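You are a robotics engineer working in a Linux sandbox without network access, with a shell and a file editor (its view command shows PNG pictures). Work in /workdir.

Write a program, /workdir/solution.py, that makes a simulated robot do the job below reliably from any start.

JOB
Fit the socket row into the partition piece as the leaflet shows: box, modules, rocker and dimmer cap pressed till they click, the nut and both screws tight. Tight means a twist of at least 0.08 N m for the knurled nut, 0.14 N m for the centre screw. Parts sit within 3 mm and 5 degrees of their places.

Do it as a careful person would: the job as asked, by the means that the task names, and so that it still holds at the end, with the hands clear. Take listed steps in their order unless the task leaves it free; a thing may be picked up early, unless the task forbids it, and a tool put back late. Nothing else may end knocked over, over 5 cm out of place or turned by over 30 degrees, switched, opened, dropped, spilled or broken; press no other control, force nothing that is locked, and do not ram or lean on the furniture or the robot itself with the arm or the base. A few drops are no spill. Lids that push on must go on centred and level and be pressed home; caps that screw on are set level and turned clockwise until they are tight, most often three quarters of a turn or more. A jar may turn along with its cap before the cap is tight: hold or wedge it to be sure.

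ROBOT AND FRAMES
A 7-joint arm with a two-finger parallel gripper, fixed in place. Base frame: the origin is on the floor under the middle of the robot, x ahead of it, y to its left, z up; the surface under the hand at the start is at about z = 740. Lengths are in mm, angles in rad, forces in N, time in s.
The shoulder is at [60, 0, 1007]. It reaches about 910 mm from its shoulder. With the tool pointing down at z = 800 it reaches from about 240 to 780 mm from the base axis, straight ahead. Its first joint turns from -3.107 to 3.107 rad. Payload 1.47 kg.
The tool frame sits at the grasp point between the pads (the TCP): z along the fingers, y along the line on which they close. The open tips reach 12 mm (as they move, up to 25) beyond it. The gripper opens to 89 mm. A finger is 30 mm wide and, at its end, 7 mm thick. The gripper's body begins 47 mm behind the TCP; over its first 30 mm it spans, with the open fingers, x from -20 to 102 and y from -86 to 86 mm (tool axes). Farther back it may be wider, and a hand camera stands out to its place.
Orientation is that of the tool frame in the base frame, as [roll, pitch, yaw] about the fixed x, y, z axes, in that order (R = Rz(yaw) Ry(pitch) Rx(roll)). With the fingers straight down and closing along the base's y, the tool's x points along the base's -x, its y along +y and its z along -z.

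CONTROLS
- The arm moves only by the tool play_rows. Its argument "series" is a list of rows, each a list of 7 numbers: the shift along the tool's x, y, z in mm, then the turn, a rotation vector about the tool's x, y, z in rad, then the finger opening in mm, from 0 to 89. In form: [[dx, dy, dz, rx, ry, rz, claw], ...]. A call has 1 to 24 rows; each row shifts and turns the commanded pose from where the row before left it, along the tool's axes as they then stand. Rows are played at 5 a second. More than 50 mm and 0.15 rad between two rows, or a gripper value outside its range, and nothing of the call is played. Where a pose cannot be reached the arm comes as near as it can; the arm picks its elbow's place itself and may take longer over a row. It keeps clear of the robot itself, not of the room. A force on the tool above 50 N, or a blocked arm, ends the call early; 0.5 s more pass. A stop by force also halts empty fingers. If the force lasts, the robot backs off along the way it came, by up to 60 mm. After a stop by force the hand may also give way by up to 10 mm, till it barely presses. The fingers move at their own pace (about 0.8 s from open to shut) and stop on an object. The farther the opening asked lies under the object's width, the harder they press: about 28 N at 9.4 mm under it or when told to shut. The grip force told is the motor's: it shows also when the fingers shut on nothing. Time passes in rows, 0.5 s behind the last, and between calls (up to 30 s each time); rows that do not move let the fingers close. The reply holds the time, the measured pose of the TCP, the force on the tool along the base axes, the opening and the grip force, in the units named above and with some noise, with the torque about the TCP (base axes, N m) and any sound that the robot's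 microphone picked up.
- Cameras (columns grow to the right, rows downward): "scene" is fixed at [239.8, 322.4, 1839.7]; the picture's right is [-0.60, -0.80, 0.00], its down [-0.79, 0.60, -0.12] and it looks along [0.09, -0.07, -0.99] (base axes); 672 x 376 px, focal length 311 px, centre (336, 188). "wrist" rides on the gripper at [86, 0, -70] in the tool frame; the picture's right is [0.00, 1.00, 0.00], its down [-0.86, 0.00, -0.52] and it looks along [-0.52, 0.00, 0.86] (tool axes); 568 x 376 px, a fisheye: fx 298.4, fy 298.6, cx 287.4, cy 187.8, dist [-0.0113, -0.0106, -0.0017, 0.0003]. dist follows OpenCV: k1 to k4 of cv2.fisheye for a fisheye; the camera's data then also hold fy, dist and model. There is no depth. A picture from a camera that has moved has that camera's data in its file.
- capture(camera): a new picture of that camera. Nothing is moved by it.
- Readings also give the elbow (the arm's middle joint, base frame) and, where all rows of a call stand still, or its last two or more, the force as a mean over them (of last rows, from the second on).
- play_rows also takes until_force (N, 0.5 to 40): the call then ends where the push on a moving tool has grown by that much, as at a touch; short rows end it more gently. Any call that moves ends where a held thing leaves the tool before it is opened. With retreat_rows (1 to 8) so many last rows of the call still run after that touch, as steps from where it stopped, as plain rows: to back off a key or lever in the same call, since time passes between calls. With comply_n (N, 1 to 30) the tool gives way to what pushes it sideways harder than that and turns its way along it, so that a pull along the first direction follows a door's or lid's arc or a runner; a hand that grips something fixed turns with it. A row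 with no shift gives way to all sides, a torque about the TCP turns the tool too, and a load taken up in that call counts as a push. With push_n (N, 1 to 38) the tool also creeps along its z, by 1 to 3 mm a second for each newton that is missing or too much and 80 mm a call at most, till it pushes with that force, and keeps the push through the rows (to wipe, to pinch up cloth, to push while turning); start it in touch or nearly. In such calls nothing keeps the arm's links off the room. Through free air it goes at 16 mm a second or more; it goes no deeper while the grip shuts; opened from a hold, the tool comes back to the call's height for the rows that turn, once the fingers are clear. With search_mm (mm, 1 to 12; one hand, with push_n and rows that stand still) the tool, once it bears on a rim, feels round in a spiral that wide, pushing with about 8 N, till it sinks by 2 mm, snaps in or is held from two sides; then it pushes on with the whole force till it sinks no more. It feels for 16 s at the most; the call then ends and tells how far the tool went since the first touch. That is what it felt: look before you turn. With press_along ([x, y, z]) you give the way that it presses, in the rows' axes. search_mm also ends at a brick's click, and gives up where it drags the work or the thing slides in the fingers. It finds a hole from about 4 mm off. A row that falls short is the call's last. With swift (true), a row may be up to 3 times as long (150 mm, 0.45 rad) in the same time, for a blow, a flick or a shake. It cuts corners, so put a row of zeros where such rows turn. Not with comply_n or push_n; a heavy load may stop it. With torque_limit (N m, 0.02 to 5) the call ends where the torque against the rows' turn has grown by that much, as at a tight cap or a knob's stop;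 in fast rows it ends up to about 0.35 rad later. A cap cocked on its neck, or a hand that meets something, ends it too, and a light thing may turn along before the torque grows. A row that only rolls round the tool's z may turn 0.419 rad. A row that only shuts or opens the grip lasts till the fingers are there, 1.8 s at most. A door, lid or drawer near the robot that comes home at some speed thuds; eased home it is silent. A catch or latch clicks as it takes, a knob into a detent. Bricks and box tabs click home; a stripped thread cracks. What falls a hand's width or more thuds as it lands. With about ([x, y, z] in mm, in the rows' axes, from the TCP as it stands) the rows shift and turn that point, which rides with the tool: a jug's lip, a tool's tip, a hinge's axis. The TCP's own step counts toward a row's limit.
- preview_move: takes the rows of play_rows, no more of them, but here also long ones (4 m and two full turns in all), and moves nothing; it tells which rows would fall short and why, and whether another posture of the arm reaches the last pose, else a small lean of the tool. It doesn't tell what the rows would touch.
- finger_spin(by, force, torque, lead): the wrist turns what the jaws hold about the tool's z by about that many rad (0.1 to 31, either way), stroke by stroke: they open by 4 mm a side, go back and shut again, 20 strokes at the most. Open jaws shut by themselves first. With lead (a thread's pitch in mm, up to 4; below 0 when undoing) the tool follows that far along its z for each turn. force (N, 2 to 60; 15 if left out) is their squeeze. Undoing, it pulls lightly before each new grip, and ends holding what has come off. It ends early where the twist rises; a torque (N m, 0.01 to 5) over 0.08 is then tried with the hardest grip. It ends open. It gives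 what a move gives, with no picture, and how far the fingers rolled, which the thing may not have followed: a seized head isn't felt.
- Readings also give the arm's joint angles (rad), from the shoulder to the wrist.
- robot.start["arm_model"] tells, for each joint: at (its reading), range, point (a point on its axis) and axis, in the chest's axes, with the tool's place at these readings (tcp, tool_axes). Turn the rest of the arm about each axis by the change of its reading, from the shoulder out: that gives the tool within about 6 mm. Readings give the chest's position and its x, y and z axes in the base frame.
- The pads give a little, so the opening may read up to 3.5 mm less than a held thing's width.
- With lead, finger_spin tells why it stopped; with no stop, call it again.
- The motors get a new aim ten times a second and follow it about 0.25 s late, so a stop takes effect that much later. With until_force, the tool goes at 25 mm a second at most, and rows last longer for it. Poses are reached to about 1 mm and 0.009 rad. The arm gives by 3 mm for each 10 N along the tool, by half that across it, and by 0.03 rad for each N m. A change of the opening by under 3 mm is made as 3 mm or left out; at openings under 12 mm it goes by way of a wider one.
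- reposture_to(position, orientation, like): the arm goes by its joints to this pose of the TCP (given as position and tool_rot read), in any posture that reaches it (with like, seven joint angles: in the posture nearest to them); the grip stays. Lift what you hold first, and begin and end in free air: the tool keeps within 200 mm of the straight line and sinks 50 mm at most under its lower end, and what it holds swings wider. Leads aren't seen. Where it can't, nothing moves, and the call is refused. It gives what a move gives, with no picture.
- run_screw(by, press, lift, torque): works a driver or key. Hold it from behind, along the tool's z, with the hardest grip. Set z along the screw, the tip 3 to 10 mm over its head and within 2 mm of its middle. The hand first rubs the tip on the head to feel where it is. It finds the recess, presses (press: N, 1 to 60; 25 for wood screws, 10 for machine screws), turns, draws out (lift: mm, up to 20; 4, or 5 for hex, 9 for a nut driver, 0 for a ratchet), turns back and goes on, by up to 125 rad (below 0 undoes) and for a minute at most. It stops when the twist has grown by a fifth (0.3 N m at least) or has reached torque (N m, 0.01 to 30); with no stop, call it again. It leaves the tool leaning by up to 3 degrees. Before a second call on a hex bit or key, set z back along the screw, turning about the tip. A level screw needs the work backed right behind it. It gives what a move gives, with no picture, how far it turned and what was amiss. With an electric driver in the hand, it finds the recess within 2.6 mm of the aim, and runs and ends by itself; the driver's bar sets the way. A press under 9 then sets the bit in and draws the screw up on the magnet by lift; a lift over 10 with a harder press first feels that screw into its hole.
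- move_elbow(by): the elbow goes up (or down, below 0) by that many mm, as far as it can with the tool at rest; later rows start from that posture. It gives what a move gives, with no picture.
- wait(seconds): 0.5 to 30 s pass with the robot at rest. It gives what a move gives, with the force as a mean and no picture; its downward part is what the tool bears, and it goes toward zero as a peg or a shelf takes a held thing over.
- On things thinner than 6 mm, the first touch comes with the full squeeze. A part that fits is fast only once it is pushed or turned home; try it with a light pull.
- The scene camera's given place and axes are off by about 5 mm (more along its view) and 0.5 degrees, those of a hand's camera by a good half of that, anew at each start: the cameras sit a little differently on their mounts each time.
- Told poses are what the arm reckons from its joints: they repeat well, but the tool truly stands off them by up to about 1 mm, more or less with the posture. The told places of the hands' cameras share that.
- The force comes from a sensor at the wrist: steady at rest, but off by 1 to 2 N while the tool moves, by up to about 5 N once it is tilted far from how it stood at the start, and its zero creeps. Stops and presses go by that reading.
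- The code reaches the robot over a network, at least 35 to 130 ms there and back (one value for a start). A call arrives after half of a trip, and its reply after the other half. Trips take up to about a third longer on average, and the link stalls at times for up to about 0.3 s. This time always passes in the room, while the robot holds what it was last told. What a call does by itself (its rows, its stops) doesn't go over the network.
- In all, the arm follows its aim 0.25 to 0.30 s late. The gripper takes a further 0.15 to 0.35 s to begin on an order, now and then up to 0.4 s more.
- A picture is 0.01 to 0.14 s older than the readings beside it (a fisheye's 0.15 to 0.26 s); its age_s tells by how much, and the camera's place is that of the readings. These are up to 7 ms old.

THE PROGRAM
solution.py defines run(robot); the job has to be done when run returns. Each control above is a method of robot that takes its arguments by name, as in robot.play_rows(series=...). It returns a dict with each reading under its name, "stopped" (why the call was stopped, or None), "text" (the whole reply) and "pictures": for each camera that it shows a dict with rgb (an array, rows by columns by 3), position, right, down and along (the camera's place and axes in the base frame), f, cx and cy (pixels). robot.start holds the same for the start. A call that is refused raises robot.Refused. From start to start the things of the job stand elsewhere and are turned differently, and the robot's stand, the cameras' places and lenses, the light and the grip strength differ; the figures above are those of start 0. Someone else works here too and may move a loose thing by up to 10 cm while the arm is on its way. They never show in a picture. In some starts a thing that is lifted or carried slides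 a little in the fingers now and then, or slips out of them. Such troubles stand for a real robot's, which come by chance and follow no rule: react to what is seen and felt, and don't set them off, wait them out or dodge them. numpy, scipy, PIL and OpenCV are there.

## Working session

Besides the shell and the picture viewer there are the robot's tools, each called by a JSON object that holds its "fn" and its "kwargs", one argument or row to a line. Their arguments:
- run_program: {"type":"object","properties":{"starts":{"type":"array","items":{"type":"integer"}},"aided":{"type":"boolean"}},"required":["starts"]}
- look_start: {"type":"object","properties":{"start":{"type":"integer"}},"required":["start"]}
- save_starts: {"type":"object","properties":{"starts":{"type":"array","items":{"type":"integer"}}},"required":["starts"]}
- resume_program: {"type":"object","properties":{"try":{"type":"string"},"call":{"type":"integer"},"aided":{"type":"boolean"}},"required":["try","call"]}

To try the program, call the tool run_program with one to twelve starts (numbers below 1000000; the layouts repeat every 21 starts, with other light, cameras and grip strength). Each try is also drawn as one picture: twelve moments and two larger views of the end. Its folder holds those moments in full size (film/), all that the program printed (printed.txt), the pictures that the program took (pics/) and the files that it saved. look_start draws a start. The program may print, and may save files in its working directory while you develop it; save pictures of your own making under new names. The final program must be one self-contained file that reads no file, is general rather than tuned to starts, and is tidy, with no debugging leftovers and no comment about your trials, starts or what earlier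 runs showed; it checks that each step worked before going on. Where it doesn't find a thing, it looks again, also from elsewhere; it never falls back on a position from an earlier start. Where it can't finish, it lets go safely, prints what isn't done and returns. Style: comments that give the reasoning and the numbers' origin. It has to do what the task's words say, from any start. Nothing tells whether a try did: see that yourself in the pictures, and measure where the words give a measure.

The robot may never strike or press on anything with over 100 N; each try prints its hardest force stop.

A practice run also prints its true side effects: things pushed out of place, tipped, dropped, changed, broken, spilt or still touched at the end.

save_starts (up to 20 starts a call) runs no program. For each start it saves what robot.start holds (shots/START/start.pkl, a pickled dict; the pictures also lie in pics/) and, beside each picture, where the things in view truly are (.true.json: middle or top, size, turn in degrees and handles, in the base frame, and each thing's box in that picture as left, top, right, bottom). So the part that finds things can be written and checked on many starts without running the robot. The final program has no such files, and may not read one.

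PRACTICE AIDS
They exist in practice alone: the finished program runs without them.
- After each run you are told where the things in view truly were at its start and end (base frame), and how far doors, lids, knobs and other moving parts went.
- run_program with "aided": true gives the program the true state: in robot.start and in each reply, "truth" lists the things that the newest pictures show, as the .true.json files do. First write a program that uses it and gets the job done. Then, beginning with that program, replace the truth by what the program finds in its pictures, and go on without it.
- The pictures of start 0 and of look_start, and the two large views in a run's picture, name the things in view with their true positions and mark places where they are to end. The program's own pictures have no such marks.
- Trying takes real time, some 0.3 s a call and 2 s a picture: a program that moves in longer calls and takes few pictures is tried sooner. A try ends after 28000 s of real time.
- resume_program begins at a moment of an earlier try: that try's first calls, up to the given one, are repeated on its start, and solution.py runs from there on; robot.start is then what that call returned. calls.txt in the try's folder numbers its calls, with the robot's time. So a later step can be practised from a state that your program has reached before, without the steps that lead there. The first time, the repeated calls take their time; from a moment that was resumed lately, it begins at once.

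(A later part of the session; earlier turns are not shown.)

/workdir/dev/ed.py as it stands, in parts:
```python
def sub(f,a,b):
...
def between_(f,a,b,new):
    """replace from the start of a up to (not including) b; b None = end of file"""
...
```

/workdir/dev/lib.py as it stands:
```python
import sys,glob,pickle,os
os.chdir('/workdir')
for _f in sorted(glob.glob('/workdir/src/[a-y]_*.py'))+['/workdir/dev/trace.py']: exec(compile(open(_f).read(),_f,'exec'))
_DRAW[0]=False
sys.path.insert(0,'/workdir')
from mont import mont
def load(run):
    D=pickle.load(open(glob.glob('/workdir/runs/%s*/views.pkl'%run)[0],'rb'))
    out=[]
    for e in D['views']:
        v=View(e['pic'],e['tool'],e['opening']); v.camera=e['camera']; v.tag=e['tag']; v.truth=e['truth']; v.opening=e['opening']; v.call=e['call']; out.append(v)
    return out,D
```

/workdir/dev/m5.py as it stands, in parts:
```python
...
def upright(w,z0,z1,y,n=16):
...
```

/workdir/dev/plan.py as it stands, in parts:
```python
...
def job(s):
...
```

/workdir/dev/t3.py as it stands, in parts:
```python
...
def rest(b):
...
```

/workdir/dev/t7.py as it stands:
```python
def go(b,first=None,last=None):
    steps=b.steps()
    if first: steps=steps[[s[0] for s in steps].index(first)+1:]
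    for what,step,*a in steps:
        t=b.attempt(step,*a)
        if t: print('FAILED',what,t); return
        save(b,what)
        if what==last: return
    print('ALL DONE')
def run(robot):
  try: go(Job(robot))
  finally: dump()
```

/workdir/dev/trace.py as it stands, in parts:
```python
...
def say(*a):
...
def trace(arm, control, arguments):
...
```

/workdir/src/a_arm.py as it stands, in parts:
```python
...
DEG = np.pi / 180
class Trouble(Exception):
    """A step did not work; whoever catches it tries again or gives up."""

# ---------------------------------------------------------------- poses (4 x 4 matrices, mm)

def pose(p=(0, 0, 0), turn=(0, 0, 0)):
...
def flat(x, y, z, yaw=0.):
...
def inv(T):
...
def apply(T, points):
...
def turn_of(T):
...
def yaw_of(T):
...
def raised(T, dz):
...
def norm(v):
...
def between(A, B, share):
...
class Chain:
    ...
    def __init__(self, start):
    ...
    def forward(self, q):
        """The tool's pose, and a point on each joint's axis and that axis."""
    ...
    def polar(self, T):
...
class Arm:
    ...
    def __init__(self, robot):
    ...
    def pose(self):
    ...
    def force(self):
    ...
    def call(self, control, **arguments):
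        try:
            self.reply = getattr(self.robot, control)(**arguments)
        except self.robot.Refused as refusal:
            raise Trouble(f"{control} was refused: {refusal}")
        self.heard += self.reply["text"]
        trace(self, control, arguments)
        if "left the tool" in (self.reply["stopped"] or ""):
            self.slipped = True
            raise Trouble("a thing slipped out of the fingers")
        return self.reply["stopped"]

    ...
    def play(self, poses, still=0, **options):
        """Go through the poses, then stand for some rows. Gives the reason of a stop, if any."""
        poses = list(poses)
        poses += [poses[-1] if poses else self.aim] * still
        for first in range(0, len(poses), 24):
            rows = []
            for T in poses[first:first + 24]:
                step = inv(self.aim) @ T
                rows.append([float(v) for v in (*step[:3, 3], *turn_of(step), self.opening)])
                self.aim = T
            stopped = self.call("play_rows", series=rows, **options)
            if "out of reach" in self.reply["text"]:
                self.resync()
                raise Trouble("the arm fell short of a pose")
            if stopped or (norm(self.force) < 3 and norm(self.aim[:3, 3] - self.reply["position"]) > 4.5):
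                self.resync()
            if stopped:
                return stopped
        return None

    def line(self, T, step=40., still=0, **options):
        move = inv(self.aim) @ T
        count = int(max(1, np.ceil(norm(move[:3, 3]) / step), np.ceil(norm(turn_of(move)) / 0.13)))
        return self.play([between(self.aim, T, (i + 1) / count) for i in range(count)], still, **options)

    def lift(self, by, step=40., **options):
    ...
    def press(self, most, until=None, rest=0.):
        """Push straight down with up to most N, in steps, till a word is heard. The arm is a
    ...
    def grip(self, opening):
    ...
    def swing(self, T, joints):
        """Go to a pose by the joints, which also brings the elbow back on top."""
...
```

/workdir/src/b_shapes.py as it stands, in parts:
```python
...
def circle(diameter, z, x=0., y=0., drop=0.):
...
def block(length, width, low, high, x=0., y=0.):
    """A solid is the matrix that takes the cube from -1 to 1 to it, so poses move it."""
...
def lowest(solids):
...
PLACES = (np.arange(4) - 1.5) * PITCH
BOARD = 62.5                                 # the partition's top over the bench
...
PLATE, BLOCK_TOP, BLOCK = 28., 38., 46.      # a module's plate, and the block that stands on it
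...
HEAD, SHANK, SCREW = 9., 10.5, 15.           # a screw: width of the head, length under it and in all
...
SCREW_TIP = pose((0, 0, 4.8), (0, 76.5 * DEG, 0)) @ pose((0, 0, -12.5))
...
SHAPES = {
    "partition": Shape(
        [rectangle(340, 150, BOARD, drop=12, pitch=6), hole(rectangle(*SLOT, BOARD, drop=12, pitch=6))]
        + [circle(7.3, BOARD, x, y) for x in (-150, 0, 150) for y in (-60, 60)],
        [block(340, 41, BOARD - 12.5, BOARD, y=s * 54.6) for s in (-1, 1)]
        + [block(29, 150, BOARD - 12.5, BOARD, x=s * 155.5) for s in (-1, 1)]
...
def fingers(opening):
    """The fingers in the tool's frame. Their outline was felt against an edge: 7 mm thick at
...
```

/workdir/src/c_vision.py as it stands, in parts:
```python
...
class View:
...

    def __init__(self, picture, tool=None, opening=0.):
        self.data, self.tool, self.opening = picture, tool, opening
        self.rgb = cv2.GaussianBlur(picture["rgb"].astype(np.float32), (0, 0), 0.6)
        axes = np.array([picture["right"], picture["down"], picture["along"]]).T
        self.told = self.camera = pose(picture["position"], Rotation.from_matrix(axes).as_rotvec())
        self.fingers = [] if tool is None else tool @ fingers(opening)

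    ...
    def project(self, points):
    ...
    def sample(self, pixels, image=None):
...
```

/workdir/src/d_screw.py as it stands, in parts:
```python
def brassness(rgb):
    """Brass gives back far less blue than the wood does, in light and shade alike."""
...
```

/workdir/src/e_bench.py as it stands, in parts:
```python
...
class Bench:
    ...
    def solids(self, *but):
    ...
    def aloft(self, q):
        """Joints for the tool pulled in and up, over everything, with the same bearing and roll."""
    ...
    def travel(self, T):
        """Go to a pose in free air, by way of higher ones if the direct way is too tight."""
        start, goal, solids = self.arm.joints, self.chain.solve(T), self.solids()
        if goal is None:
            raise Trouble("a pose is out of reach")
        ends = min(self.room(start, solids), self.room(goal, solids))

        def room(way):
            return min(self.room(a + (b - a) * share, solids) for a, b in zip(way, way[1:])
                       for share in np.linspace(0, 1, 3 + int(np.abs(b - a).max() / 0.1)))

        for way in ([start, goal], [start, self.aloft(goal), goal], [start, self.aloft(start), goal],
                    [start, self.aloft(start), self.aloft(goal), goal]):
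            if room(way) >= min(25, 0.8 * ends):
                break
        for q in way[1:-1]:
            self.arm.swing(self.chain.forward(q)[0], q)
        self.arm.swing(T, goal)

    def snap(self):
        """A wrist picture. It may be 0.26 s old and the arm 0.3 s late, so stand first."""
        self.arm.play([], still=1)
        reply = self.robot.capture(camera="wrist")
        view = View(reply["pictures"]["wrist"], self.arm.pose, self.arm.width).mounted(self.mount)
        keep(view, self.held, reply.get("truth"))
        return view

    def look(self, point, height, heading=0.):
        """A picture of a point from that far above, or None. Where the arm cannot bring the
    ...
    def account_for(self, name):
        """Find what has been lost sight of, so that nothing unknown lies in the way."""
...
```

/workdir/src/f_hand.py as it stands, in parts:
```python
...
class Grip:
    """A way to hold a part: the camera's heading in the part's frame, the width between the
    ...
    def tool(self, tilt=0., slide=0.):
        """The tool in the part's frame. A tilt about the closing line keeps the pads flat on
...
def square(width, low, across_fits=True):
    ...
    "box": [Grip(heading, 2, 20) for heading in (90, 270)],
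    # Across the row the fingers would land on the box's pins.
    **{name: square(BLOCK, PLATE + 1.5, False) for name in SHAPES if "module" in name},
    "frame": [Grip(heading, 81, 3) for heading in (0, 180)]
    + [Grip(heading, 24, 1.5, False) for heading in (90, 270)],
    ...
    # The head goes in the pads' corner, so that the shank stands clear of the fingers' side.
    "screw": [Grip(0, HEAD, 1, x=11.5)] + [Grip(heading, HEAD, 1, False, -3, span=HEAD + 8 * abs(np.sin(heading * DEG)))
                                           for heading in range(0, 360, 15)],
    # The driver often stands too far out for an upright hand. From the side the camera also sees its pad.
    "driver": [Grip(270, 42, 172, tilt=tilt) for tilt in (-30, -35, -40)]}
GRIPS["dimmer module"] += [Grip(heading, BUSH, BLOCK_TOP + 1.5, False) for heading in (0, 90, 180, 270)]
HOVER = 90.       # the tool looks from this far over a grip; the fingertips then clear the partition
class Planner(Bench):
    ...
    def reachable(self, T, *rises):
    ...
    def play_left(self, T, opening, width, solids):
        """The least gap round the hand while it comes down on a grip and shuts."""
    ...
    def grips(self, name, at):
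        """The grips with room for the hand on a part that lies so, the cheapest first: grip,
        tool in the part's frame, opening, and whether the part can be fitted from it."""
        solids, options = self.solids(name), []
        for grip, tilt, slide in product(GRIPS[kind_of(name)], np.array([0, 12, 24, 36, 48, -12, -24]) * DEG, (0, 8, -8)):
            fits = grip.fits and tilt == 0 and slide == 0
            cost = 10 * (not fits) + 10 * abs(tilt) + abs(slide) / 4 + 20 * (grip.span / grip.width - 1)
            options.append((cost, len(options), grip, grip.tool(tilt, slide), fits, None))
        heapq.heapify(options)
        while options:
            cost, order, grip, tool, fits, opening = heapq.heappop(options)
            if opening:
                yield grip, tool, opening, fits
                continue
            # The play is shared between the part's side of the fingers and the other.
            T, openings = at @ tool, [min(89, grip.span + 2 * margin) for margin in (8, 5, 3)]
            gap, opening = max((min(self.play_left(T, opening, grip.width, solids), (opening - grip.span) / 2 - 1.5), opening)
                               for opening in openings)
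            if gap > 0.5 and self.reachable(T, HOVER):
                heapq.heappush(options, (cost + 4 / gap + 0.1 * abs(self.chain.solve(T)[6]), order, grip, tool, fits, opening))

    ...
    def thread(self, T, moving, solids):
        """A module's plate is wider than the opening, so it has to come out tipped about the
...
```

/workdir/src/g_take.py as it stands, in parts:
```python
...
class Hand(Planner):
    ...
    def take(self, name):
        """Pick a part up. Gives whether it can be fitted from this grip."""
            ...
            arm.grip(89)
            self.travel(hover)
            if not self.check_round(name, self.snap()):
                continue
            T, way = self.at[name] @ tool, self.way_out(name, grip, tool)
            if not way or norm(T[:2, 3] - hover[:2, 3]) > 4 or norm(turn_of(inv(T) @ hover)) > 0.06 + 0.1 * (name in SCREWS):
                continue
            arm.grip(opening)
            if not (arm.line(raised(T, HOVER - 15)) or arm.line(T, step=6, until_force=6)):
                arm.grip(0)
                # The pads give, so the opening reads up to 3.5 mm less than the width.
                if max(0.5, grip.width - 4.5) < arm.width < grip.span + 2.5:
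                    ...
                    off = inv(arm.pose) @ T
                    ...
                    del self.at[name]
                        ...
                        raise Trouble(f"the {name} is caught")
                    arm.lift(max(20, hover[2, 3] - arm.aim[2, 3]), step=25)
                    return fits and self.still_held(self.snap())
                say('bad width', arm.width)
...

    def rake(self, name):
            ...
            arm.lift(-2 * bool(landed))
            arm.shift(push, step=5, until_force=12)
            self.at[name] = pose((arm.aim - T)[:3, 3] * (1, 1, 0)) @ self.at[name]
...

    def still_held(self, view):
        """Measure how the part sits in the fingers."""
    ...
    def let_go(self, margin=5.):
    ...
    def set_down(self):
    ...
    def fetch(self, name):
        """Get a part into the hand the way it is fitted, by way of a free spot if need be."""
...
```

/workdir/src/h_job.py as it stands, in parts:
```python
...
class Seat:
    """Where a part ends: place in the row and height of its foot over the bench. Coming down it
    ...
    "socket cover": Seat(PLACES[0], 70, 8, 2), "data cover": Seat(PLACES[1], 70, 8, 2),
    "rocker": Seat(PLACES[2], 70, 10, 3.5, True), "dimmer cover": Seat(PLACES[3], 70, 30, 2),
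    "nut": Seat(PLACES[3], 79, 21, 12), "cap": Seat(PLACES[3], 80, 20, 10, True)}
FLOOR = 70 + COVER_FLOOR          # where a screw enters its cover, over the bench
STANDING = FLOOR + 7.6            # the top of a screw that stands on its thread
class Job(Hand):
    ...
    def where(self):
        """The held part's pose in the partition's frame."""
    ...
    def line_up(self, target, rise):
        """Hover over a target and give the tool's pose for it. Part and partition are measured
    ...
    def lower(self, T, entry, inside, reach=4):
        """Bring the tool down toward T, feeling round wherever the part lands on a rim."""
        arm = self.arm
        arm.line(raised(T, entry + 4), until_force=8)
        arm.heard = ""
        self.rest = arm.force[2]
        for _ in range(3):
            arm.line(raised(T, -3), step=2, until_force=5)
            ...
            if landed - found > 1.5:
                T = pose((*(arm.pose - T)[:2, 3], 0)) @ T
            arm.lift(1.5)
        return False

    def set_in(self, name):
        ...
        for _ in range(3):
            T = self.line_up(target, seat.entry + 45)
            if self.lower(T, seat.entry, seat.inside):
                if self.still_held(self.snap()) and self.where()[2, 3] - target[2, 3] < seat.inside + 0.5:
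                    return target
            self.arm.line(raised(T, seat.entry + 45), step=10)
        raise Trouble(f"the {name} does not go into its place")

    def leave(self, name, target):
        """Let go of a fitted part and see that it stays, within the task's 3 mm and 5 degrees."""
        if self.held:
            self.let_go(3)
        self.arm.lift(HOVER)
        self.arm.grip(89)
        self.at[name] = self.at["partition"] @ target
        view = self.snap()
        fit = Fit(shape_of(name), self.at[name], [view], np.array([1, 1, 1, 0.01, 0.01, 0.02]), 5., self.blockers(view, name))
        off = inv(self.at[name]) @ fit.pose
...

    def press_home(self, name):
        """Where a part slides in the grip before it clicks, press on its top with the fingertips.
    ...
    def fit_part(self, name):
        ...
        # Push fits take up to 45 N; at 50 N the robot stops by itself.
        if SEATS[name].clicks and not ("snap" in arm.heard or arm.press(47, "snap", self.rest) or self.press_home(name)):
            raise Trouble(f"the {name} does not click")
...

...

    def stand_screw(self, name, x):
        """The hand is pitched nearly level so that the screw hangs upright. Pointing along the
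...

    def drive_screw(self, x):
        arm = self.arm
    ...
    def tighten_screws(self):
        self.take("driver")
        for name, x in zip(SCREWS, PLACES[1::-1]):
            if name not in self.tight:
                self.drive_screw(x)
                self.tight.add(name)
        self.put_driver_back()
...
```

```bash
cd /workdir; cat > dev/lands.py <<'E'
import sys,re,glob,collections
D=collections.defaultdict(list)
for run in sys.argv[1:]:
  for f in sorted(glob.glob('/workdir/runs/%s*/trace.txt'%run)):
    cur=None
    for l in open(f):
        if l.startswith('grip '): cur=[f.split('/')[3].split('start')[1]+':']; D[l[5:l.index(' heading')]].append(cur)
        elif l.startswith(('landed','searched','pecked','bit touch')) and cur:
            v=[float(x) for x in re.findall(r'-?\d+\.?\d*(?:e-\d+)?',l)]
            if l[0]=='b': cur.append('b%.1f'%v[-1]); continue
            x=v[1]-35.5*round(v[1]/35.5)
            cur.append('%s%.1f'%(l[0],v[0])+('(%.1f,%.1f)'%(x,v[2]) if l[0]!='l' else ''))
for k,v in D.items(): print(k,'|',' '.join(''.join(c) for c in v if len(c)>1))
E
python3 dev/lands.py 033 035 036 037; grep "#463\|#467" runs/037_start23/trace.txt | cut -c230-700; cd dev; cat > c27.py <<'E'
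from plan import *
for s in range(0,20,3):
    b=job(s); at=b.at['driver']; solids=b.solids('driver'); o=[]
    for tilt in (0,-10,-20,-25,-30,-35,-40,20,30):
        g=Grip(270,42,172,tilt=tilt); T=at@g.tool()
        o.append('%d:%s%s/%.0f'%(tilt,int(b.reachable(T)),int(b.reachable(T,HOVER)),b.play_left(T,58,42,solids)))
    print(s,'r %.0f'%b.chain.polar(at)[0],' '.join(o))
E
python3 c27.py
```

```text
cap | 23:l1.1 27:l0.9
box | 22:l1.7 23:l40.0s0.2(0.3,0.2) 27:l1.7 30:l1.8 32:l42.6s27.9(6.6,-0.6)l29.4s24.9(8.1,-0.7)l24.5s24.1(6.1,-0.6)l41.9s25.1(7.0,-0.7)l26.7s24.4(6.1,-0.6)l26.0s23.1(3.6,-0.3)l41.5s24.0(4.9,-1.0)l24.6s23.7(4.2,0.0)l24.8s24.6(11.4,0.1) 32:l41.3s23.5(4.1,-0.8)l23.9s23.1(4.3,-0.7)l26.6s24.7(10.5,-0.3)l42.3s23.6(4.7,-1.0)l24.8s23.1(4.0,-0.3)l26.2s25.2(4.2,-0.4)l42.5s23.9(4.2,-0.9)l24.8s23.7(4.0,-0.8)l25.4s23.4(4.0,-0.4) 32:l41.7s23.8(4.8,-0.7)l24.5s24.0(11.3,-0.6)l27.2s23.9(13.0,-0.5)l41.9s23.3(5.1,-0.9)l24.2s23.8(5.4,-0.8)l25.9s23.1(4.4,-0.8)l39.0s23.8(4.6,-0.5)l24.4s23.5(4.4,-0.4)l24.8s23.2(4.6,-0.7) 32:l41.9s24.1(4.6,-0.9)l24.7s24.3(11.7,-0.3)l26.9s24.4(16.1,-0.5)l41.5s23.9(6.1,-0.7)l25.4s24.3(10.6,-0.3)l27.1s24.1(11.4,-0.4)l40.0s23.8(4.5,-0.5)l24.6s23.5(4.0,0.0)l24.8s23.4(4.1,-0.1) 33:l41.8s1.3(0.2,-0.4) 36:l40.8s1.5(0.2,0.2) 39:l40.3s0.5(0.1,0.3)
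power module | 22:l1.2 23:l0.6 27:l0.8 30:l1.1 36:l1.2 39:l0.9
data module | 22:l1.0 23:l0.9 27:l1.2 36:l0.8 39:l1.2
switch module | 22:l1.1 23:l1.2 27:l0.9 36:l1.3 39:l1.2
dimmer module | 22:l0.6 23:l0.5 27:l0.8
frame | 22:l-0.4 23:l-0.5 27:l-0.4
socket cover | 22:l-0.3 23:l4.4s-0.7(-0.3,-0.2) 27:l4.3s-0.1(-0.9,0.0)
data cover | 22:l-0.4 23:l5.1s-0.4(0.2,0.5) 27:l4.5s-0.6(-0.9,0.5)
first screw | 22:l7.9s0.3(2.7,1.1) 23:l7.6s0.7(4.0,-1.4) 27:l7.5s0.4(1.1,-0.2)
second screw | 22:l-0.2 23:l7.1s0.2(7.3,-0.5) 27:l0.6
driver | 22:b-5.7b-6.4b-5.7b-5.6b-5.1b-4.8b-4.0b-8.1b-8.2b-6.8b-6.5b-5.9b-5.1 22:b-6.4b-6.2b-5.5b-5.0b-5.1b-4.8b-4.7b-3.8b-16.5b-15.9b-4.2b-7.4b-6.9 23:b-2.3b-2.1 27:b-2.1b-1.7
nut | 23:l6.8 27:l6.4
rocker | 23:l3.6s3.9(7.5,-5.0)l3.9s4.0(2.7,-6.8)l3.4 23:l3.2 23:l4.4s1.0(-0.2,-0.7) 27:l4.4s1.4(-0.1,-0.2)
dimmer cover | 23:l7.4s-1.7(-2.4,-0.1) 27:l5.0s0.1(-0.0,-0.5)
t touch: [-6.4, -7.4, 0.3]
t touch: [-3.9, 1.8, 0.0]
0 r 753 0:00/6 -10:00/6 -20:10/6 -25:11/6 -30:11/6 -35:11/6 -40:11/6 20:00/6 30:00/6
3 r 765 0:00/6 -10:00/6 -20:00/6 -25:10/6 -30:11/6 -35:11/6 -40:11/6 20:00/6 30:00/6
6 r 718 0:00/6 -10:10/6 -20:11/6 -25:11/6 -30:11/6 -35:11/6 -40:11/6 20:00/6 30:00/6
9 r 656 0:11/6 -10:11/6 -20:11/6 -25:11/6 -30:11/6 -35:11/6 -40:11/6 20:00/6 30:00/6
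12 r 737 0:00/6 -10:00/6 -20:11/6 -25:11/6 -30:11/6 -35:11/6 -40:11/6 20:00/6 30:00/6
15 r 728 0:00/6 -10:10/6 -20:11/6 -25:11/6 -30:11/6 -35:11/6 -40:11/6 20:00/6 30:00/6
18 r 676 0:10/6 -10:11/6 -20:11/6 -25:11/6 -30:11/6 -35:11/6 -40:11/6 20:00/6 30:00/6
```

```bash
cd /workdir/dev; cat > c28.py <<'E'
from lib import *
V,D=load('037_start23')
for i,v in list(enumerate(V))[12:90:3]:
    C=inv(v.tool)@v.told; print(i,str(v.tag)[:8],v.tool[:3,3].round(0),C[:3,3],'base diff',(v.told[:3,3]-(v.tool@inv(V[0].tool)@V[0].told)[:3,3]),(turn_of(inv(inv(V[0].tool)@V[0].told)@C)/DEG))
E
python3 c28.py
```

```text
12 None [ 653. -310. 1037.] [ 86.45  -0.37 -68.09] base diff [0.67 0.56 0.06] [-0.03  0.02 -0.01]
15 None [497.  -7. 935.] [ 86.79   1.16 -68.37] base diff [ 0.98 -0.06  0.17] [ 0.01 -0.    0.06]
18 None [ 301. -276.  860.] [ 86.56  -0.75 -68.23] base diff [1.15 0.49 0.17] [-0.01 -0.08 -0.05]
21 None [ 535. -127.  967.] [ 86.5   -0.15 -68.45] base diff [0.33 0.52 0.4 ] [0.   0.01 0.09]
24 nut [504. -70. 857.] [ 87.44   0.31 -68.53] base diff [1.31 0.12 0.32] [-0.    0.03  0.01]
27 box [498. -10. 894.] [ 87.1    0.18 -68.5 ] base diff [0.97 0.26 0.29] [0.06 0.01 0.03]
30 None [ 437. -261.  884.] [ 87.41   0.53 -68.2 ] base diff [ 1.27  0.16 -0.01] [-0.01 -0.01 -0.03]
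33 power mo [497.  96. 832.] [ 87.3    0.15 -68.6 ] base diff [1.17 0.29 0.4 ] [ 0.04  0.05 -0.05]
36 data mod [ 311. -376.  883.] [ 85.74  -1.23 -68.37] base diff [ 1.55 -0.75  0.17] [-0.13  0.06  0.03]
39 None [495.  26. 919.] [ 87.16   0.48 -68.47] base diff [ 1.03 -0.04  0.27] [-0.    0.01  0.06]
42 switch m [496. -47. 906.] [ 87.02   0.37 -68.92] base diff [0.88 0.07 0.73] [0.02 0.03 0.01]
45 None [ 332. -222.  883.] [ 87.     0.06 -68.74] base diff [0.9  0.28 0.54] [ 0.05 -0.02  0.03]
48 dimmer m [ 497. -117.  832.] [ 87.34   0.21 -68.53] base diff [1.21 0.23 0.32] [-0.02 -0.03  0.02]
51 None [388. 250. 850.] [ 86.85   1.12 -68.43] base diff [0.99 0.02 0.23] [0.05 0.06 0.1 ]
54 None [425. 164. 968.] [ 86.09   0.76 -68.12] base diff [ 0.14 -0.29 -0.09] [-0.01 -0.05  0.01]
57 frame [390. 248. 849.] [ 87.01   0.57 -68.64] base diff [0.73 0.51 0.44] [0.08 0.05 0.07]
60 None [495. -12. 912.] [ 86.77  -0.99 -68.45] base diff [ 1.42 -0.64  0.25] [-0.13 -0.04  0.  ]
63 socket c [497.  96. 892.] [ 87.39  -0.03 -68.29] base diff [1.26 0.48 0.07] [0.07 0.01 0.08]
66 None [645. 148. 860.] [ 87.32   0.1  -68.73] base diff [1.2  0.29 0.52] [-0.04  0.02 -0.01]
69 data cov [498.  24. 841.] [ 87.31   0.35 -68.65] base diff [1.19 0.09 0.41] [ 0.03 -0.04  0.02]
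72 first sc [ 666. -183.  856.] [ 86.65   0.98 -68.63] base diff [ 0.75 -0.06  0.42] [0.02 0.07 0.08]
75 second s [ 321. -303.  856.] [ 87.11  -0.75 -68.48] base diff [ 1.54 -0.06  0.27] [-0.02 -0.02 -0.01]
78 driver [ 497.   25. 1049.] [ 87.13   0.1  -68.36] base diff [0.97 0.34 0.3 ] [ 0.    0.04 -0.01]
81 None [636.   6. 859.] [ 87.17   0.39 -68.42] base diff [0.97 0.37 0.22] [ 0.01 -0.05  0.01]
84 rocker [493. -48. 843.] [ 86.38  -0.98 -68.77] base diff [ 1.42 -0.23  0.57] [-0.06 -0.01  0.03]
87 rocker [498. -46. 894.] [ 87.46   0.34 -68.64] base diff [1.33 0.11 0.43] [ 0.01 -0.03  0.04]
```

```bash
cd /workdir; python3 - <<'E'
import sys; sys.path.insert(0,'dev')
from ed import *
sub('a_arm.py','''                step = inv(self.aim) @ T
                rows.append([float(v) for v in (*step[:3, 3], *turn_of(step), self.opening)])
                self.aim = T
''','''                # The robot takes a row to 0.1 mm and 0.001 rad, so the aim is tracked that way too.
                step = inv(self.aim) @ T
                shift, turn = step[:3, 3].round(1), turn_of(step).round(3)
                rows.append([float(v) for v in (*shift, *turn, self.opening)])
                self.aim = self.aim @ pose(shift, turn)
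''')
sub('a_arm.py','''        count = int(max(1, np.ceil(norm(move[:3, 3]) / step), np.ceil(norm(turn_of(move)) / 0.13)))
        return self.play([between(self.aim, T, (i + 1) / count) for i in range(count)], still, **options)''','''        count = int(max(1, np.ceil(norm(move[:3, 3]) / step), np.ceil(norm(turn_of(move)) / 0.13)))
        return self.play([between(self.aim, T, (i + 1) / count) for i in range(count)], still, **options)''')
sub('a_arm.py','''            rows = []
            for T in poses[first:first + 24]:''','''            rows = []
            for T in poses[first:first + 24]:''')
sub('c_vision.py','''    def __init__(self, picture, tool=None, opening=0.):''','''    def __init__(self, picture, tool=None, opening=0., on_tool=None):''')
sub('c_vision.py','''        self.fingers = []''','''        if on_tool is not None:
            self.told = self.camera = tool @ on_tool
        self.fingers = []''')
sub('e_bench.py','''        """A wrist picture. It may be 0.26 s old and the arm 0.3 s late, so stand first."""''','''        """A wrist picture. It may be 0.26 s old and the arm 0.3 s late, so stand first. The
        camera is placed from the tool, against which its own told place wanders by a mm."""''')
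sub('e_bench.py','''self.arm.pose, self.arm.width).mounted''','''self.arm.pose, self.arm.width, self.camera).mounted''')
sub('e_bench.py','''        for q in way[1:-1]:
            self.arm.swing(self.chain.forward(q)[0], q)
        self.arm.swing(T, goal)
''','''        try:
            for q in way[1:-1]:
                self.arm.swing(self.chain.forward(q)[0], q)
            self.arm.swing(T, goal)
        except Refusal:
            # From an odd posture the joints may find no way; rows bring the tool upright first.
            self.arm.lift(40)
            self.arm.line(self.chain.forward(self.aloft(self.arm.joints))[0], step=25)
            self.arm.swing(self.chain.forward(self.aloft(goal))[0], self.aloft(goal))
            self.arm.swing(T, goal)
''')
sub('a_arm.py','''# ---------------------------------------------------------------- poses''','''class Refusal(Trouble):
    """The robot did not take a call."""


# ---------------------------------------------------------------- poses''')
sub('a_arm.py','''raise Trouble(f"{control} was refused''','''raise Refusal(f"{control} was refused''')
sub('f_hand.py','''    # Across the row the fingers would land on the box's pins.
    **{name: square(BLOCK, PLATE + 1.5, False) for name in SHAPES if "module" in name},
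    "frame": [Grip(heading, 81, 3) for heading in (0, 180)]''','''    # A module's block offers the pads only 5 mm, so it is rather carried by its plate. Across
    # the row the fingers would land on the box's pins when they hold the block.
    **{name: [Grip(heading, 70, 13) for heading in (0, 180)] + square(BLOCK, PLATE + 1.5, False) for name in SHAPES if "module" in name},
    "frame": [Grip(heading, 81, 1.2) for heading in (0, 180)]''')
sub('f_hand.py','''    "screw": [Grip(0, HEAD, 1, x=11.5)]''','''    # The tilt keeps the box on the hand's back off the frame when the screw is stood up.
    "screw": [Grip(0, HEAD, 0, x=13.5, tilt=-5)]''')
sub('f_hand.py','''[Grip(270, 42, 172, tilt=tilt) for tilt in (-30, -35, -40)]''','''[Grip(heading, 42, 172, tilt=tilt) for heading in (90, 270) for tilt in (-30, -35, -40)]''')
sub('f_hand.py','''20 * (grip.span / grip.width - 1)
''','''20 * (grip.span / grip.width - 1) + 5 * (grip.width == BLOCK)
''')
sub('g_take.py','''        arm = self.arm
        for _ in range(12):
            self.account_for(name)''','''        arm = self.arm
        if self.held:
            self.set_down()
        for _ in range(12):
            self.account_for(name)''')
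sub('g_take.py','''            if not (arm.line(raised(T, HOVER - 15)) or arm.line(T, step=6, until_force=6)):
                arm.grip(0)
''','''            # Fingers that are to end on the bench feel for it, which also tells the part's height.
            feel = grip.low == 0
            arm.line(raised(T, HOVER - 15)) or arm.line(raised(T, 4 * feel), step=6, until_force=6)
            if feel and arm.pose[2, 3] < T[2, 3] + 5.5:
                arm.line(raised(T, -1.8), step=2, still=1)
                T = raised(T, np.clip(arm.pose[2, 3] - T[2, 3], -2, 2))
            if arm.pose[2, 3] < T[2, 3] + 1.5:
                arm.grip(0)
''')
sub('g_take.py','''                    arm.lift(max(20, hover[2, 3] - arm.aim[2, 3]), step=25)
''','''                    arm.lift(max(35, hover[2, 3] - arm.aim[2, 3]), step=25)
                    if norm(turn_of(inv(arm.aim) @ T)) > 0.2:
                        arm.line(pose(arm.aim[:3, 3], turn_of(T)))
''')
sub('g_take.py','''            arm.shift(push, step=5, until_force=12)''','''            arm.shift(push, step=3, until_force=10)''')
sub('h_job.py','''"rocker": Seat(PLACES[2], 70, 10, 3.5, True)''','''"rocker": Seat(PLACES[2], 70, 10, 2.5, True)''')
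sub('h_job.py','''                T = pose((*(arm.pose - T)[:2, 3], 0)) @ T
            arm.lift(1.5)
''','''                T = pose((*(arm.pose - T)[:2, 3], 0)) @ T
            arm.lift(3)
            arm.line(raised(T, found + 3), step=3, until_force=5)
''')
sub('h_job.py','''            T = self.line_up(target, seat.entry + 45)
            if self.lower(T, seat.entry, seat.inside):
                if self.still_held(self.snap()) and self.where()[2, 3] - target[2, 3] < seat.inside + 0.5:
                    return target
''','''            T = self.line_up(target, seat.entry + 45)
            if "module" in name and self.gripped > BLOCK + 10:
                # Fingers round the plate get no deeper than the board; the module drops the rest.
                self.arm.line(raised(T, 40), until_force=8)
                self.rest, self.arm.heard = self.arm.force[2], ""
                depth = max(1.5, self.level + BOARD + 1 - lowest(T @ fingers(self.arm.width)))
                self.arm.line(raised(T, depth), step=3, until_force=5, still=1)
                say('landed', self.where()[2, 3] - target[2, 3], self.where()[:3, 3])
                self.let_go(2)
                self.at[name] = raised(self.at["partition"] @ target, 1)
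                return target
            if self.lower(T, seat.entry, seat.inside) and self.still_held(self.snap()):
                off = (self.where() - target)[:3, 3]
                if off[2] < seat.inside + 0.5 and norm(off[:2]) < 3.5:
                    return target
''')
sub('h_job.py','''        self.let_go(3)
        part = self.at[name]''','''        if self.held:
            self.let_go(3)
        part = self.at[name]''')
sub('h_job.py','''("snap" in arm.heard or arm.press(47, "snap", self.rest) or self.press_home(name))''','''("snap" in arm.heard or self.held and arm.press(47, "snap", self.rest) or self.press_home(name))''')
between_('h_job.py','''    def stand_screw(''','''    def drive_screw(''','''    def peck(self, T):
        """Find a screw's hole by straight pecks on a widening spiral. Dragged sideways the
        screw would tilt in the pads, and a tilted screw jams in its thread."""
        arm, centre, height, through = self.arm, T, 10., False
        arm.line(raised(T, height + 2), until_force=8)
        for count in range(45):
            radius = 0.7 if through else 0.4 * np.sqrt(count)
            aim = pose((radius * np.cos(2.4 * count), radius * np.sin(2.4 * count), 0)) @ centre
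            arm.play([raised(arm.aim, 1.5)] * 2 + [raised(aim, height + 1.5)], still=1)
            arm.line(raised(aim, -2), step=1, until_force=3)
            height = arm.pose[2, 3] - T[2, 3]
            say('pecked', height, self.where()[:3, 3], arm.reply["moment"])
            if height < 1.7:
                return
            # Under the cover's 3 mm floor comes the module's hole; the cover slides to meet it.
            if height < 5 and not through:
                centre = pose((*(arm.pose - T)[:2, 3], 0)) @ T
            through = height < 5
        raise Trouble("the screw does not go into its hole")

    def stand_screw(self, name, x):
        """The hand is pitched nearly level so that the screw hangs upright. Pointing along the
        row, the fingers pass over the data cover's blocks and can set it 6 mm deep."""
        arm = self.arm
        self.fetch(name)
        seat = self.at["partition"] @ pose((x, 0, FLOOR - 6)) @ inv(SCREW_TIP)
        self.travel(raised(seat @ inv(self.in_hand), 55))
        self.peck(seat @ inv(self.in_hand))
        self.let_go(3)
        arm.lift(50)
        head = apply(self.at["partition"], (x, 0, STANDING - 1))
        view = self.look(head, 230)
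        if view:
            middle, around = (np.median(brassness(view.sample(view.project(head + circle(size, 0)[:, :3])[None])))
                              for size in (5.5, 18))
            say('standing', middle, around)
        self.fitted.add(name)

''')
sub('h_job.py','''        self.take("driver")
''','''        self.take("driver")
        # The block is loose, so the driver goes back to where it has just stood.
        stood = self.arm.pose @ self.in_hand
        self.at["tool block"] = flat(*stood[:2, 3], self.level, yaw_of(stood))
''')
E
./build.sh dev/t7.py; cd dev; python3 plan.py 1 2 5 9 11 14 18
```

```text
1 3s *cap(20,9,-40°) fit h135 lean0 op52 way2; power module(208,-37,-74°) fit h90 lean0 op62 way5
2 4s nut(100,4,-150°) RAKE lean30 [-45.   0.]; *nut(55,4,-150°) fit h240 lean0 op37 way2
5 6s *nut(-34,-6,169°) fit h285 lean0 op37 way2; second screw(344,54,-138°) stage h180 lean0 op25 way2; rocker(-248,289,-20°) stage h90 lean48 op71 way2
9 20s *cap(-3,11,-72°) fit h165 lean0 op52 way2; second screw(129,-1,-33°) RAKE lean40 [-70.  -0.]; *second screw(59,-1,-33°) stage h135 lean0 op31 way2
11 6s *dimmer module(102,-1,92°) stage h0 lean0 op26 way47
14 2s 
18 9s *first screw(-3,-3,178°) stage h285 lean0 op27 way2; rocker(-378,245,-88°) stage h195 lean24 op81 way2
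```

{"fn": "run_program", "kwargs": {
  "starts": [30,33,36,39,32,23]
}}

```text
start 30: the program ran to its end; ended at 2099 s after 2016 calls; force stops 0; side effects: none; picture: runs/044_start30/film.png
truly, at the start (base frame, mm): four-way frame middle [470.0, 173.0, 746.0], turned -2.0 degrees; socket cover middle [344.0, 271.0, 747.0], turned 178.0 degrees; data cover middle [516.0, 270.0, 747.0], turned 0.0 degrees; dimmer cover middle [443.0, 291.0, 744.0], turned -92.0 degrees; cavity box middle [342.0, -37.0, 765.0], turned -99.0 degrees; power module middle [682.0, -406.0, 759.0], turned 116.0 degrees; data module middle [334.0, -378.0, 759.0], turned -93.0 degrees; switch module middle [439.0, -329.0, 759.0], turned -178.0 degrees; dimmer module middle [338.0, -267.0, 770.0], turned 16.0 degrees; switch rocker middle [762.0, 251.0, 747.0], turned 117.0 degrees; knurled nut middle [443.0, -422.0, 744.0], turned -5.0 degrees; dimmer cap middle [505.0, -57.0, 751.0], turned -162.0 degrees; centre screw middle [496.0, -186.0, 744.0], turned 57.0 degrees; socket row leaflet middle [800.0, -80.0, 873.0], turned -91.0 degrees
truly, at the end (base frame, mm): four-way frame middle [470.0, 173.0, 746.0], turned -2.0 degrees; socket cover middle [344.0, 271.0, 747.0], turned 178.0 degrees; data cover middle [516.0, 270.0, 747.0], turned 0.0 degrees; dimmer cover middle [443.0, 291.0, 744.0], turned -92.0 degrees; cavity box middle [342.0, -37.0, 765.0], turned -99.0 degrees; power module middle [682.0, -406.0, 759.0], turned 116.0 degrees; data module middle [334.0, -378.0, 759.0], turned -93.0 degrees; switch module middle [439.0, -329.0, 759.0], turned -178.0 degrees; dimmer module middle [338.0, -267.0, 770.0], turned 16.0 degrees; switch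 rocker middle [762.0, 251.0, 747.0], turned 117.0 degrees; knurled nut middle [443.0, -422.0, 744.0], turned -5.0 degrees; dimmer cap middle [524.0, -281.0, 751.0], turned 108.0 degrees; centre screw middle [638.0, -182.0, 744.0], turned 125.0 degrees; centre screw middle [506.0, -117.0, 743.0], turned -120.0 degrees; socket row leaflet middle [800.0, -80.0, 873.0], turned -91.0 degrees
truly, parts that move: way bar (green end pushed in: it drives in; red: o slides from -5 (shut) to 5 (open) mm: 5 at the start, 5 to 5 on the way, 5 at the end; electric cross screwdriver shaft turns from 0 (shut) to 360 (open) degrees: -0 at the start, -0 to -0 on the way, -0 at the end
TROUBLE the first screw could not be picked up
TROUBLE the first screw could not be picked up
TROUBLE a part lies under the opening
TROUBLE the first screw could not be picked up
TROUBLE the first screw could not be picked up
TROUBLE a part lies under the opening
TROUBLE the first screw could not be picked up
TROUBLE the first screw could not be picked up
TROUBLE a part lies under the opening
TROUBLE the first screw could not be picked up
TROUBLE the first screw could not be picked up
TROUBLE a part lies under the opening
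FAILED clearing the opening a part lies under the opening

start 33: the program ran to its end; ended at 1213 s after 633 calls; force stops 1, the hardest at 53 N; side effects: none; picture: runs/044_start33/film.png
truly, at the start (base frame, mm): four-way frame middle [252.0, 493.0, 746.0], turned 50.0 degrees; socket cover middle [92.0, 476.0, 747.0], turned 50.0 degrees; data cover middle [221.0, 626.0, 747.0], turned -55.0 degrees; dimmer cover middle [144.0, 566.0, 744.0], turned -39.0 degrees; cavity box middle [350.0, 212.0, 765.0], turned -38.0 degrees; power module middle [531.0, 94.0, 759.0], turned 65.0 degrees; data module middle [565.0, -21.0, 759.0], turned -56.0 degrees; switch module middle [664.0, 78.0, 759.0], turned 39.0 degrees; dimmer module middle [462.0, 28.0, 770.0], turned -43.0 degrees; switch rocker middle [332.0, 750.0, 747.0], turned -64.0 degrees; knurled nut middle [362.0, 407.0, 744.0], turned 74.0 degrees; dimmer cap middle [639.0, 234.0, 751.0], turned 36.0 degrees; socket row leaflet middle [577.0, 586.0, 873.0], turned -47.0 degrees; way bar (green end pushed in: it drives in; red: o middle [192.0, 721.0, 848.0], slid to 5.0 (shut -5.0, open 5.0)
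truly, at the end (base frame, mm): four-way frame middle [428.0, 343.0, 809.0], turned -45.0 degrees; socket cover middle [353.0, 418.0, 817.0], turned 135.0 degrees; data cover middle [403.0, 368.0, 817.0], turned 135.0 degrees; dimmer cover middle [504.0, 268.0, 814.0], turned -45.0 degrees; switch rocker middle [453.0, 318.0, 819.0], turned -46.0 degrees; dimmer cap middle [503.0, 268.0, 831.0], turned 50.0 degrees; centre screw middle [403.0, 368.0, 816.0], turned 150.0 degrees; centre screw middle [353.0, 418.0, 816.0], turned 132.0 degrees; socket row leaflet middle [577.0, 586.0, 873.0], turned -47.0 degrees
truly, parts that move: way bar (green end pushed in: it drives in; red: o slides from -5 (shut) to 5 (open) mm: 5 at the start, 5 to 5 on the way, 5 at the end; electric cross screwdriver shaft turns from 0 (shut) to 360 (open) degrees: -0 at the start, -3014.5 to -0 on the way, -3014.5 at the end
TROUBLE the switch module does not click
TROUBLE a thing slipped out of the fingers
ALL DONE

start 36: the program ran to its end; ended at 568 s after 400 calls; force stops 0; side effects: none; picture: runs/044_start36/film.png
truly, at the start (base frame, mm): four-way frame middle [323.0, 431.0, 746.0], turned 43.0 degrees; socket cover middle [183.0, 456.0, 747.0], turned 151.0 degrees; data cover middle [379.0, 640.0, 747.0], turned -13.0 degrees; dimmer cover middle [260.0, 540.0, 744.0], turned -12.0 degrees; cavity box middle [417.0, 203.0, 765.0], turned -47.0 degrees; power module middle [689.0, 87.0, 759.0], turned -66.0 degrees; data module middle [645.0, -48.0, 759.0], turned -137.0 degrees; switch module middle [853.0, 184.0, 759.0], turned -158.0 degrees; dimmer module middle [573.0, 40.0, 770.0], turned -88.0 degrees; switch rocker middle [466.0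, 571.0, 747.0], turned -134.0 degrees; knurled nut middle [772.0, 284.0, 744.0], turned 20.0 degrees; dimmer cap middle [655.0, 385.0, 751.0], turned -24.0 degrees; electric cross screwdriver middle [294.0, 689.0, 899.0], turned 45.0 degrees; way bar (green end pushed in: it drives in; red: o middle [297.0, 685.0, 848.0], slid to 5.0 (shut -5.0, open 5.0); cross screwdriver middle [166.0, 551.0, 755.0], turned 44.0 degrees; electric cross screwdriver shaft middle [294.0, 689.0, 795.0], turned to -0.0 degrees (shut 0.0, open 360.0)
truly, at the end (base frame, mm): four-way frame middle [323.0, 431.0, 746.0], turned 43.0 degrees; socket cover middle [183.0, 456.0, 747.0], turned 151.0 degrees; data cover middle [379.0, 640.0, 747.0], turned -13.0 degrees; dimmer cover middle [260.0, 540.0, 744.0], turned -12.0 degrees; cavity box middle [534.0, 308.0, 783.0], turned -45.0 degrees; power module middle [459.0, 383.0, 797.0], turned -45.0 degrees; data module middle [509.0, 333.0, 797.0], turned 134.0 degrees; switch module middle [559.0, 282.0, 797.0], turned 134.0 degrees; dimmer module middle [609.0, 232.0, 809.0], turned 134.0 degrees; switch rocker middle [466.0, 571.0, 747.0], turned -134.0 degrees; knurled nut middle [772.0, 284.0, 744.0], turned 20.0 degrees; dimmer cap middle [655.0, 385.0, 751.0], turned -24.0 degrees; centre screw middle [832.0, 75.0, 744.0], turned -113.0 degrees; socket row leaflet middle [796.0, 494.0, 873.0], turned -50.0 degrees
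truly, parts that move: way bar (green end pushed in: it drives in; red: o slides from -5 (shut) to 5 (open) mm: 5 at the start, 5 to 5 on the way, 5 at the end; electric cross screwdriver shaft turns from 0 (shut) to 360 (open) degrees: -0 at the start, -0 to -0 on the way, -0 at the end
TROUBLE a thing slipped out of the fingers
TROUBLE a thing slipped out of the fingers
TROUBLE the dimmer module is not found
TROUBLE the dimmer module is not found
FAILED the dimmer module the dimmer module is not found

start 39: the program ran to its end; ended at 1249 s after 669 calls; force stops 0; side effects: none; picture: runs/044_start39/film.png
truly, at the start (base frame, mm): four-way frame middle [527.0, -194.0, 746.0], turned -46.0 degrees; socket cover middle [493.0, -22.0, 747.0], turned 159.0 degrees; data cover middle [658.0, -175.0, 747.0], turned -150.0 degrees; dimmer cover middle [590.0, -117.0, 744.0], turned 21.0 degrees; cavity box middle [235.0, -262.0, 765.0], turned -132.0 degrees; power module middle [101.0, -585.0, 759.0], turned 94.0 degrees; data module middle [307.0, -743.0, 759.0], turned 125.0 degrees; switch module middle [1.0, -513.0, 759.0], turned -72.0 degrees; dimmer module middle [113.0, -450.0, 770.0], turned -141.0 degrees; switch rocker middle [785.0, -262.0, 747.0], turned 137.0 degrees; knurled nut middle [51.0, -643.0, 744.0], turned -37.0 degrees; dimmer cap middle [341.0, -569.0, 751.0], turned -29.0 degrees; centre screw middle [272.0, -590.0, 744.0], turned -10.0 degrees
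truly, at the end (base frame, mm): four-way frame middle [343.0, -357.0, 809.0], turned -135.0 degrees; socket cover middle [419.0, -282.0, 817.0], turned -135.0 degrees; data cover middle [368.0, -332.0, 817.0], turned -134.0 degrees; dimmer cover middle [268.0, -432.0, 815.0], turned -45.0 degrees; switch rocker middle [318.0, -382.0, 817.0], turned 46.0 degrees; dimmer cap middle [268.0, -432.0, 831.0], turned -29.0 degrees; centre screw middle [368.0, -332.0, 816.0], turned 29.0 degrees; centre screw middle [418.0, -282.0, 816.0], turned 47.0 degrees; socket row leaflet middle [623.0, -532.0, 873.0], turned -129.0 degrees
truly, parts that move: way bar (green end pushed in: it drives in; red: o slides from -5 (shut) to 5 (open) mm: 5 at the start, 5 to 5 on the way, 5 at the end; electric cross screwdriver shaft turns from 0 (shut) to 360 (open) degrees: -0 at the start, -2978.7 to -0 on the way, -2978.7 at the end
TROUBLE a thing slipped out of the fingers
TROUBLE a thing slipped out of the fingers
ALL DONE

start 32: the program ran to its end; ended at 1141 s after 578 calls; force stops 0; side effects: none; picture: runs/044_start32/film.png
truly, at the start (base frame, mm): four-way frame middle [257.0, 497.0, 746.0], turned 47.0 degrees; socket cover middle [85.0, 456.0, 747.0], turned 126.0 degrees; data cover middle [196.0, 618.0, 747.0], turned -50.0 degrees; dimmer cover middle [116.0, 541.0, 744.0], turned -60.0 degrees; cavity box middle [303.0, 243.0, 765.0], turned -50.0 degrees; power module middle [529.0, 115.0, 759.0], turned 52.0 degrees; data module middle [556.0, -3.0, 759.0], turned -25.0 degrees; switch module middle [590.0, 194.0, 759.0], turned 40.0 degrees; dimmer module middle [498.0, 270.0, 770.0], turned 47.0 degrees; switch rocker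 middle [274.0, 672.0, 747.0], turned -147.0 degrees; knurled nut middle [714.0, 123.0, 744.0], turned -155.0 degrees; dimmer cap middle [710.0, 286.0, 751.0], turned -127.0 degrees; centre screw middle [423.0, 92.0, 744.0], turned -60.0 degrees
truly, at the end (base frame, mm): four-way frame middle [428.0, 343.0, 809.0], turned 135.0 degrees; socket cover middle [353.0, 418.0, 817.0], turned 134.0 degrees; data cover middle [403.0, 368.0, 817.0], turned -46.0 degrees; dimmer cover middle [503.0, 267.0, 815.0], turned -135.0 degrees; switch rocker middle [453.0, 318.0, 817.0], turned 135.0 degrees; dimmer cap middle [503.0, 268.0, 831.0], turned 173.0 degrees; centre screw middle [403.0, 368.0, 816.0], turned 138.0 degrees; centre screw middle [353.0, 418.0, 816.0], turned 149.0 degrees; socket row leaflet middle [677.0, 559.0, 873.0], turned -44.0 degrees
truly, parts that move: way bar (green end pushed in: it drives in; red: o slides from -5 (shut) to 5 (open) mm: 5 at the start, 5 to 5 on the way, 5 at the end; electric cross screwdriver shaft turns from 0 (shut) to 360 (open) degrees: -0 at the start, -2967.6 to -0 on the way, -2967.6 at the end
TROUBLE reposture_to was refused: it found no way there; nothing moved
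ALL DONE

start 23: the program ran to its end; ended at 827 s after 608 calls; force stops 0; side effects: none; picture: runs/044_start23/film.png
truly, at the start (base frame, mm): four-way frame middle [436.0, 235.0, 746.0], turned -180.0 degrees; socket cover middle [333.0, 343.0, 747.0], turned -66.0 degrees; data cover middle [643.0, 148.0, 747.0], turned 88.0 degrees; dimmer cover middle [666.0, 344.0, 744.0], turned -163.0 degrees; cavity box middle [343.0, -4.0, 765.0], turned -93.0 degrees; power module middle [436.0, -262.0, 759.0], turned 101.0 degrees; data module middle [310.0, -375.0, 759.0], turned 141.0 degrees; switch module middle [431.0, -376.0, 759.0], turned 138.0 degrees; dimmer module middle [329.0, -223.0, 770.0], turned -96.0 degrees; switch rocker middle [634.0, 7.0, 747.0], turned 18.0 degrees; knurled nut middle [500.0, -111.0, 744.0], turned 120.0 degrees; dimmer cap middle [627.0, -292.0, 751.0], turned -60.0 degrees; centre screw middle [310.0, -289.0, 744.0], turned 125.0 degrees
truly, at the end (base frame, mm): four-way frame middle [459.0, 295.0, 781.0], turned -136.0 degrees; socket cover middle [333.0, 343.0, 747.0], turned -66.0 degrees; data cover middle [643.0, 148.0, 747.0], turned 88.0 degrees; dimmer cover middle [666.0, 344.0, 744.0], turned -163.0 degrees; cavity box middle [495.0, -10.0, 783.0], turned -90.0 degrees; power module middle [495.0, 96.0, 797.0], turned -91.0 degrees; data module middle [495.0, 26.0, 797.0], turned -90.0 degrees; switch module middle [495.0, -46.0, 797.0], turned 90.0 degrees; dimmer module middle [495.0, -116.0, 808.0], turned -90.0 degrees; switch rocker middle [634.0, 7.0, 747.0], turned 18.0 degrees; knurled nut middle [363.0, -309.0, 744.0], turned 112.0 degrees; dimmer cap middle [627.0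, -292.0, 751.0], turned -60.0 degrees; centre screw middle [652.0, -193.0, 744.0], turned -137.0 degrees; socket row leaflet middle [821.0, -55.0, 873.0], turned -97.0 degrees
truly, parts that move: way bar (green end pushed in: it drives in; red: o slides from -5 (shut) to 5 (open) mm: 5 at the start, 5 to 5 on the way, 5 at the end; electric cross screwdriver shaft turns from 0 (shut) to 360 (open) degrees: -0 at the start, -0 to -0 on the way, 0 at the end
TROUBLE a thing slipped out of the fingers
TROUBLE the frame is not found
TROUBLE the frame is not found
TROUBLE the frame is not found
TROUBLE the frame is not found
FAILED the frame the frame is not found
```

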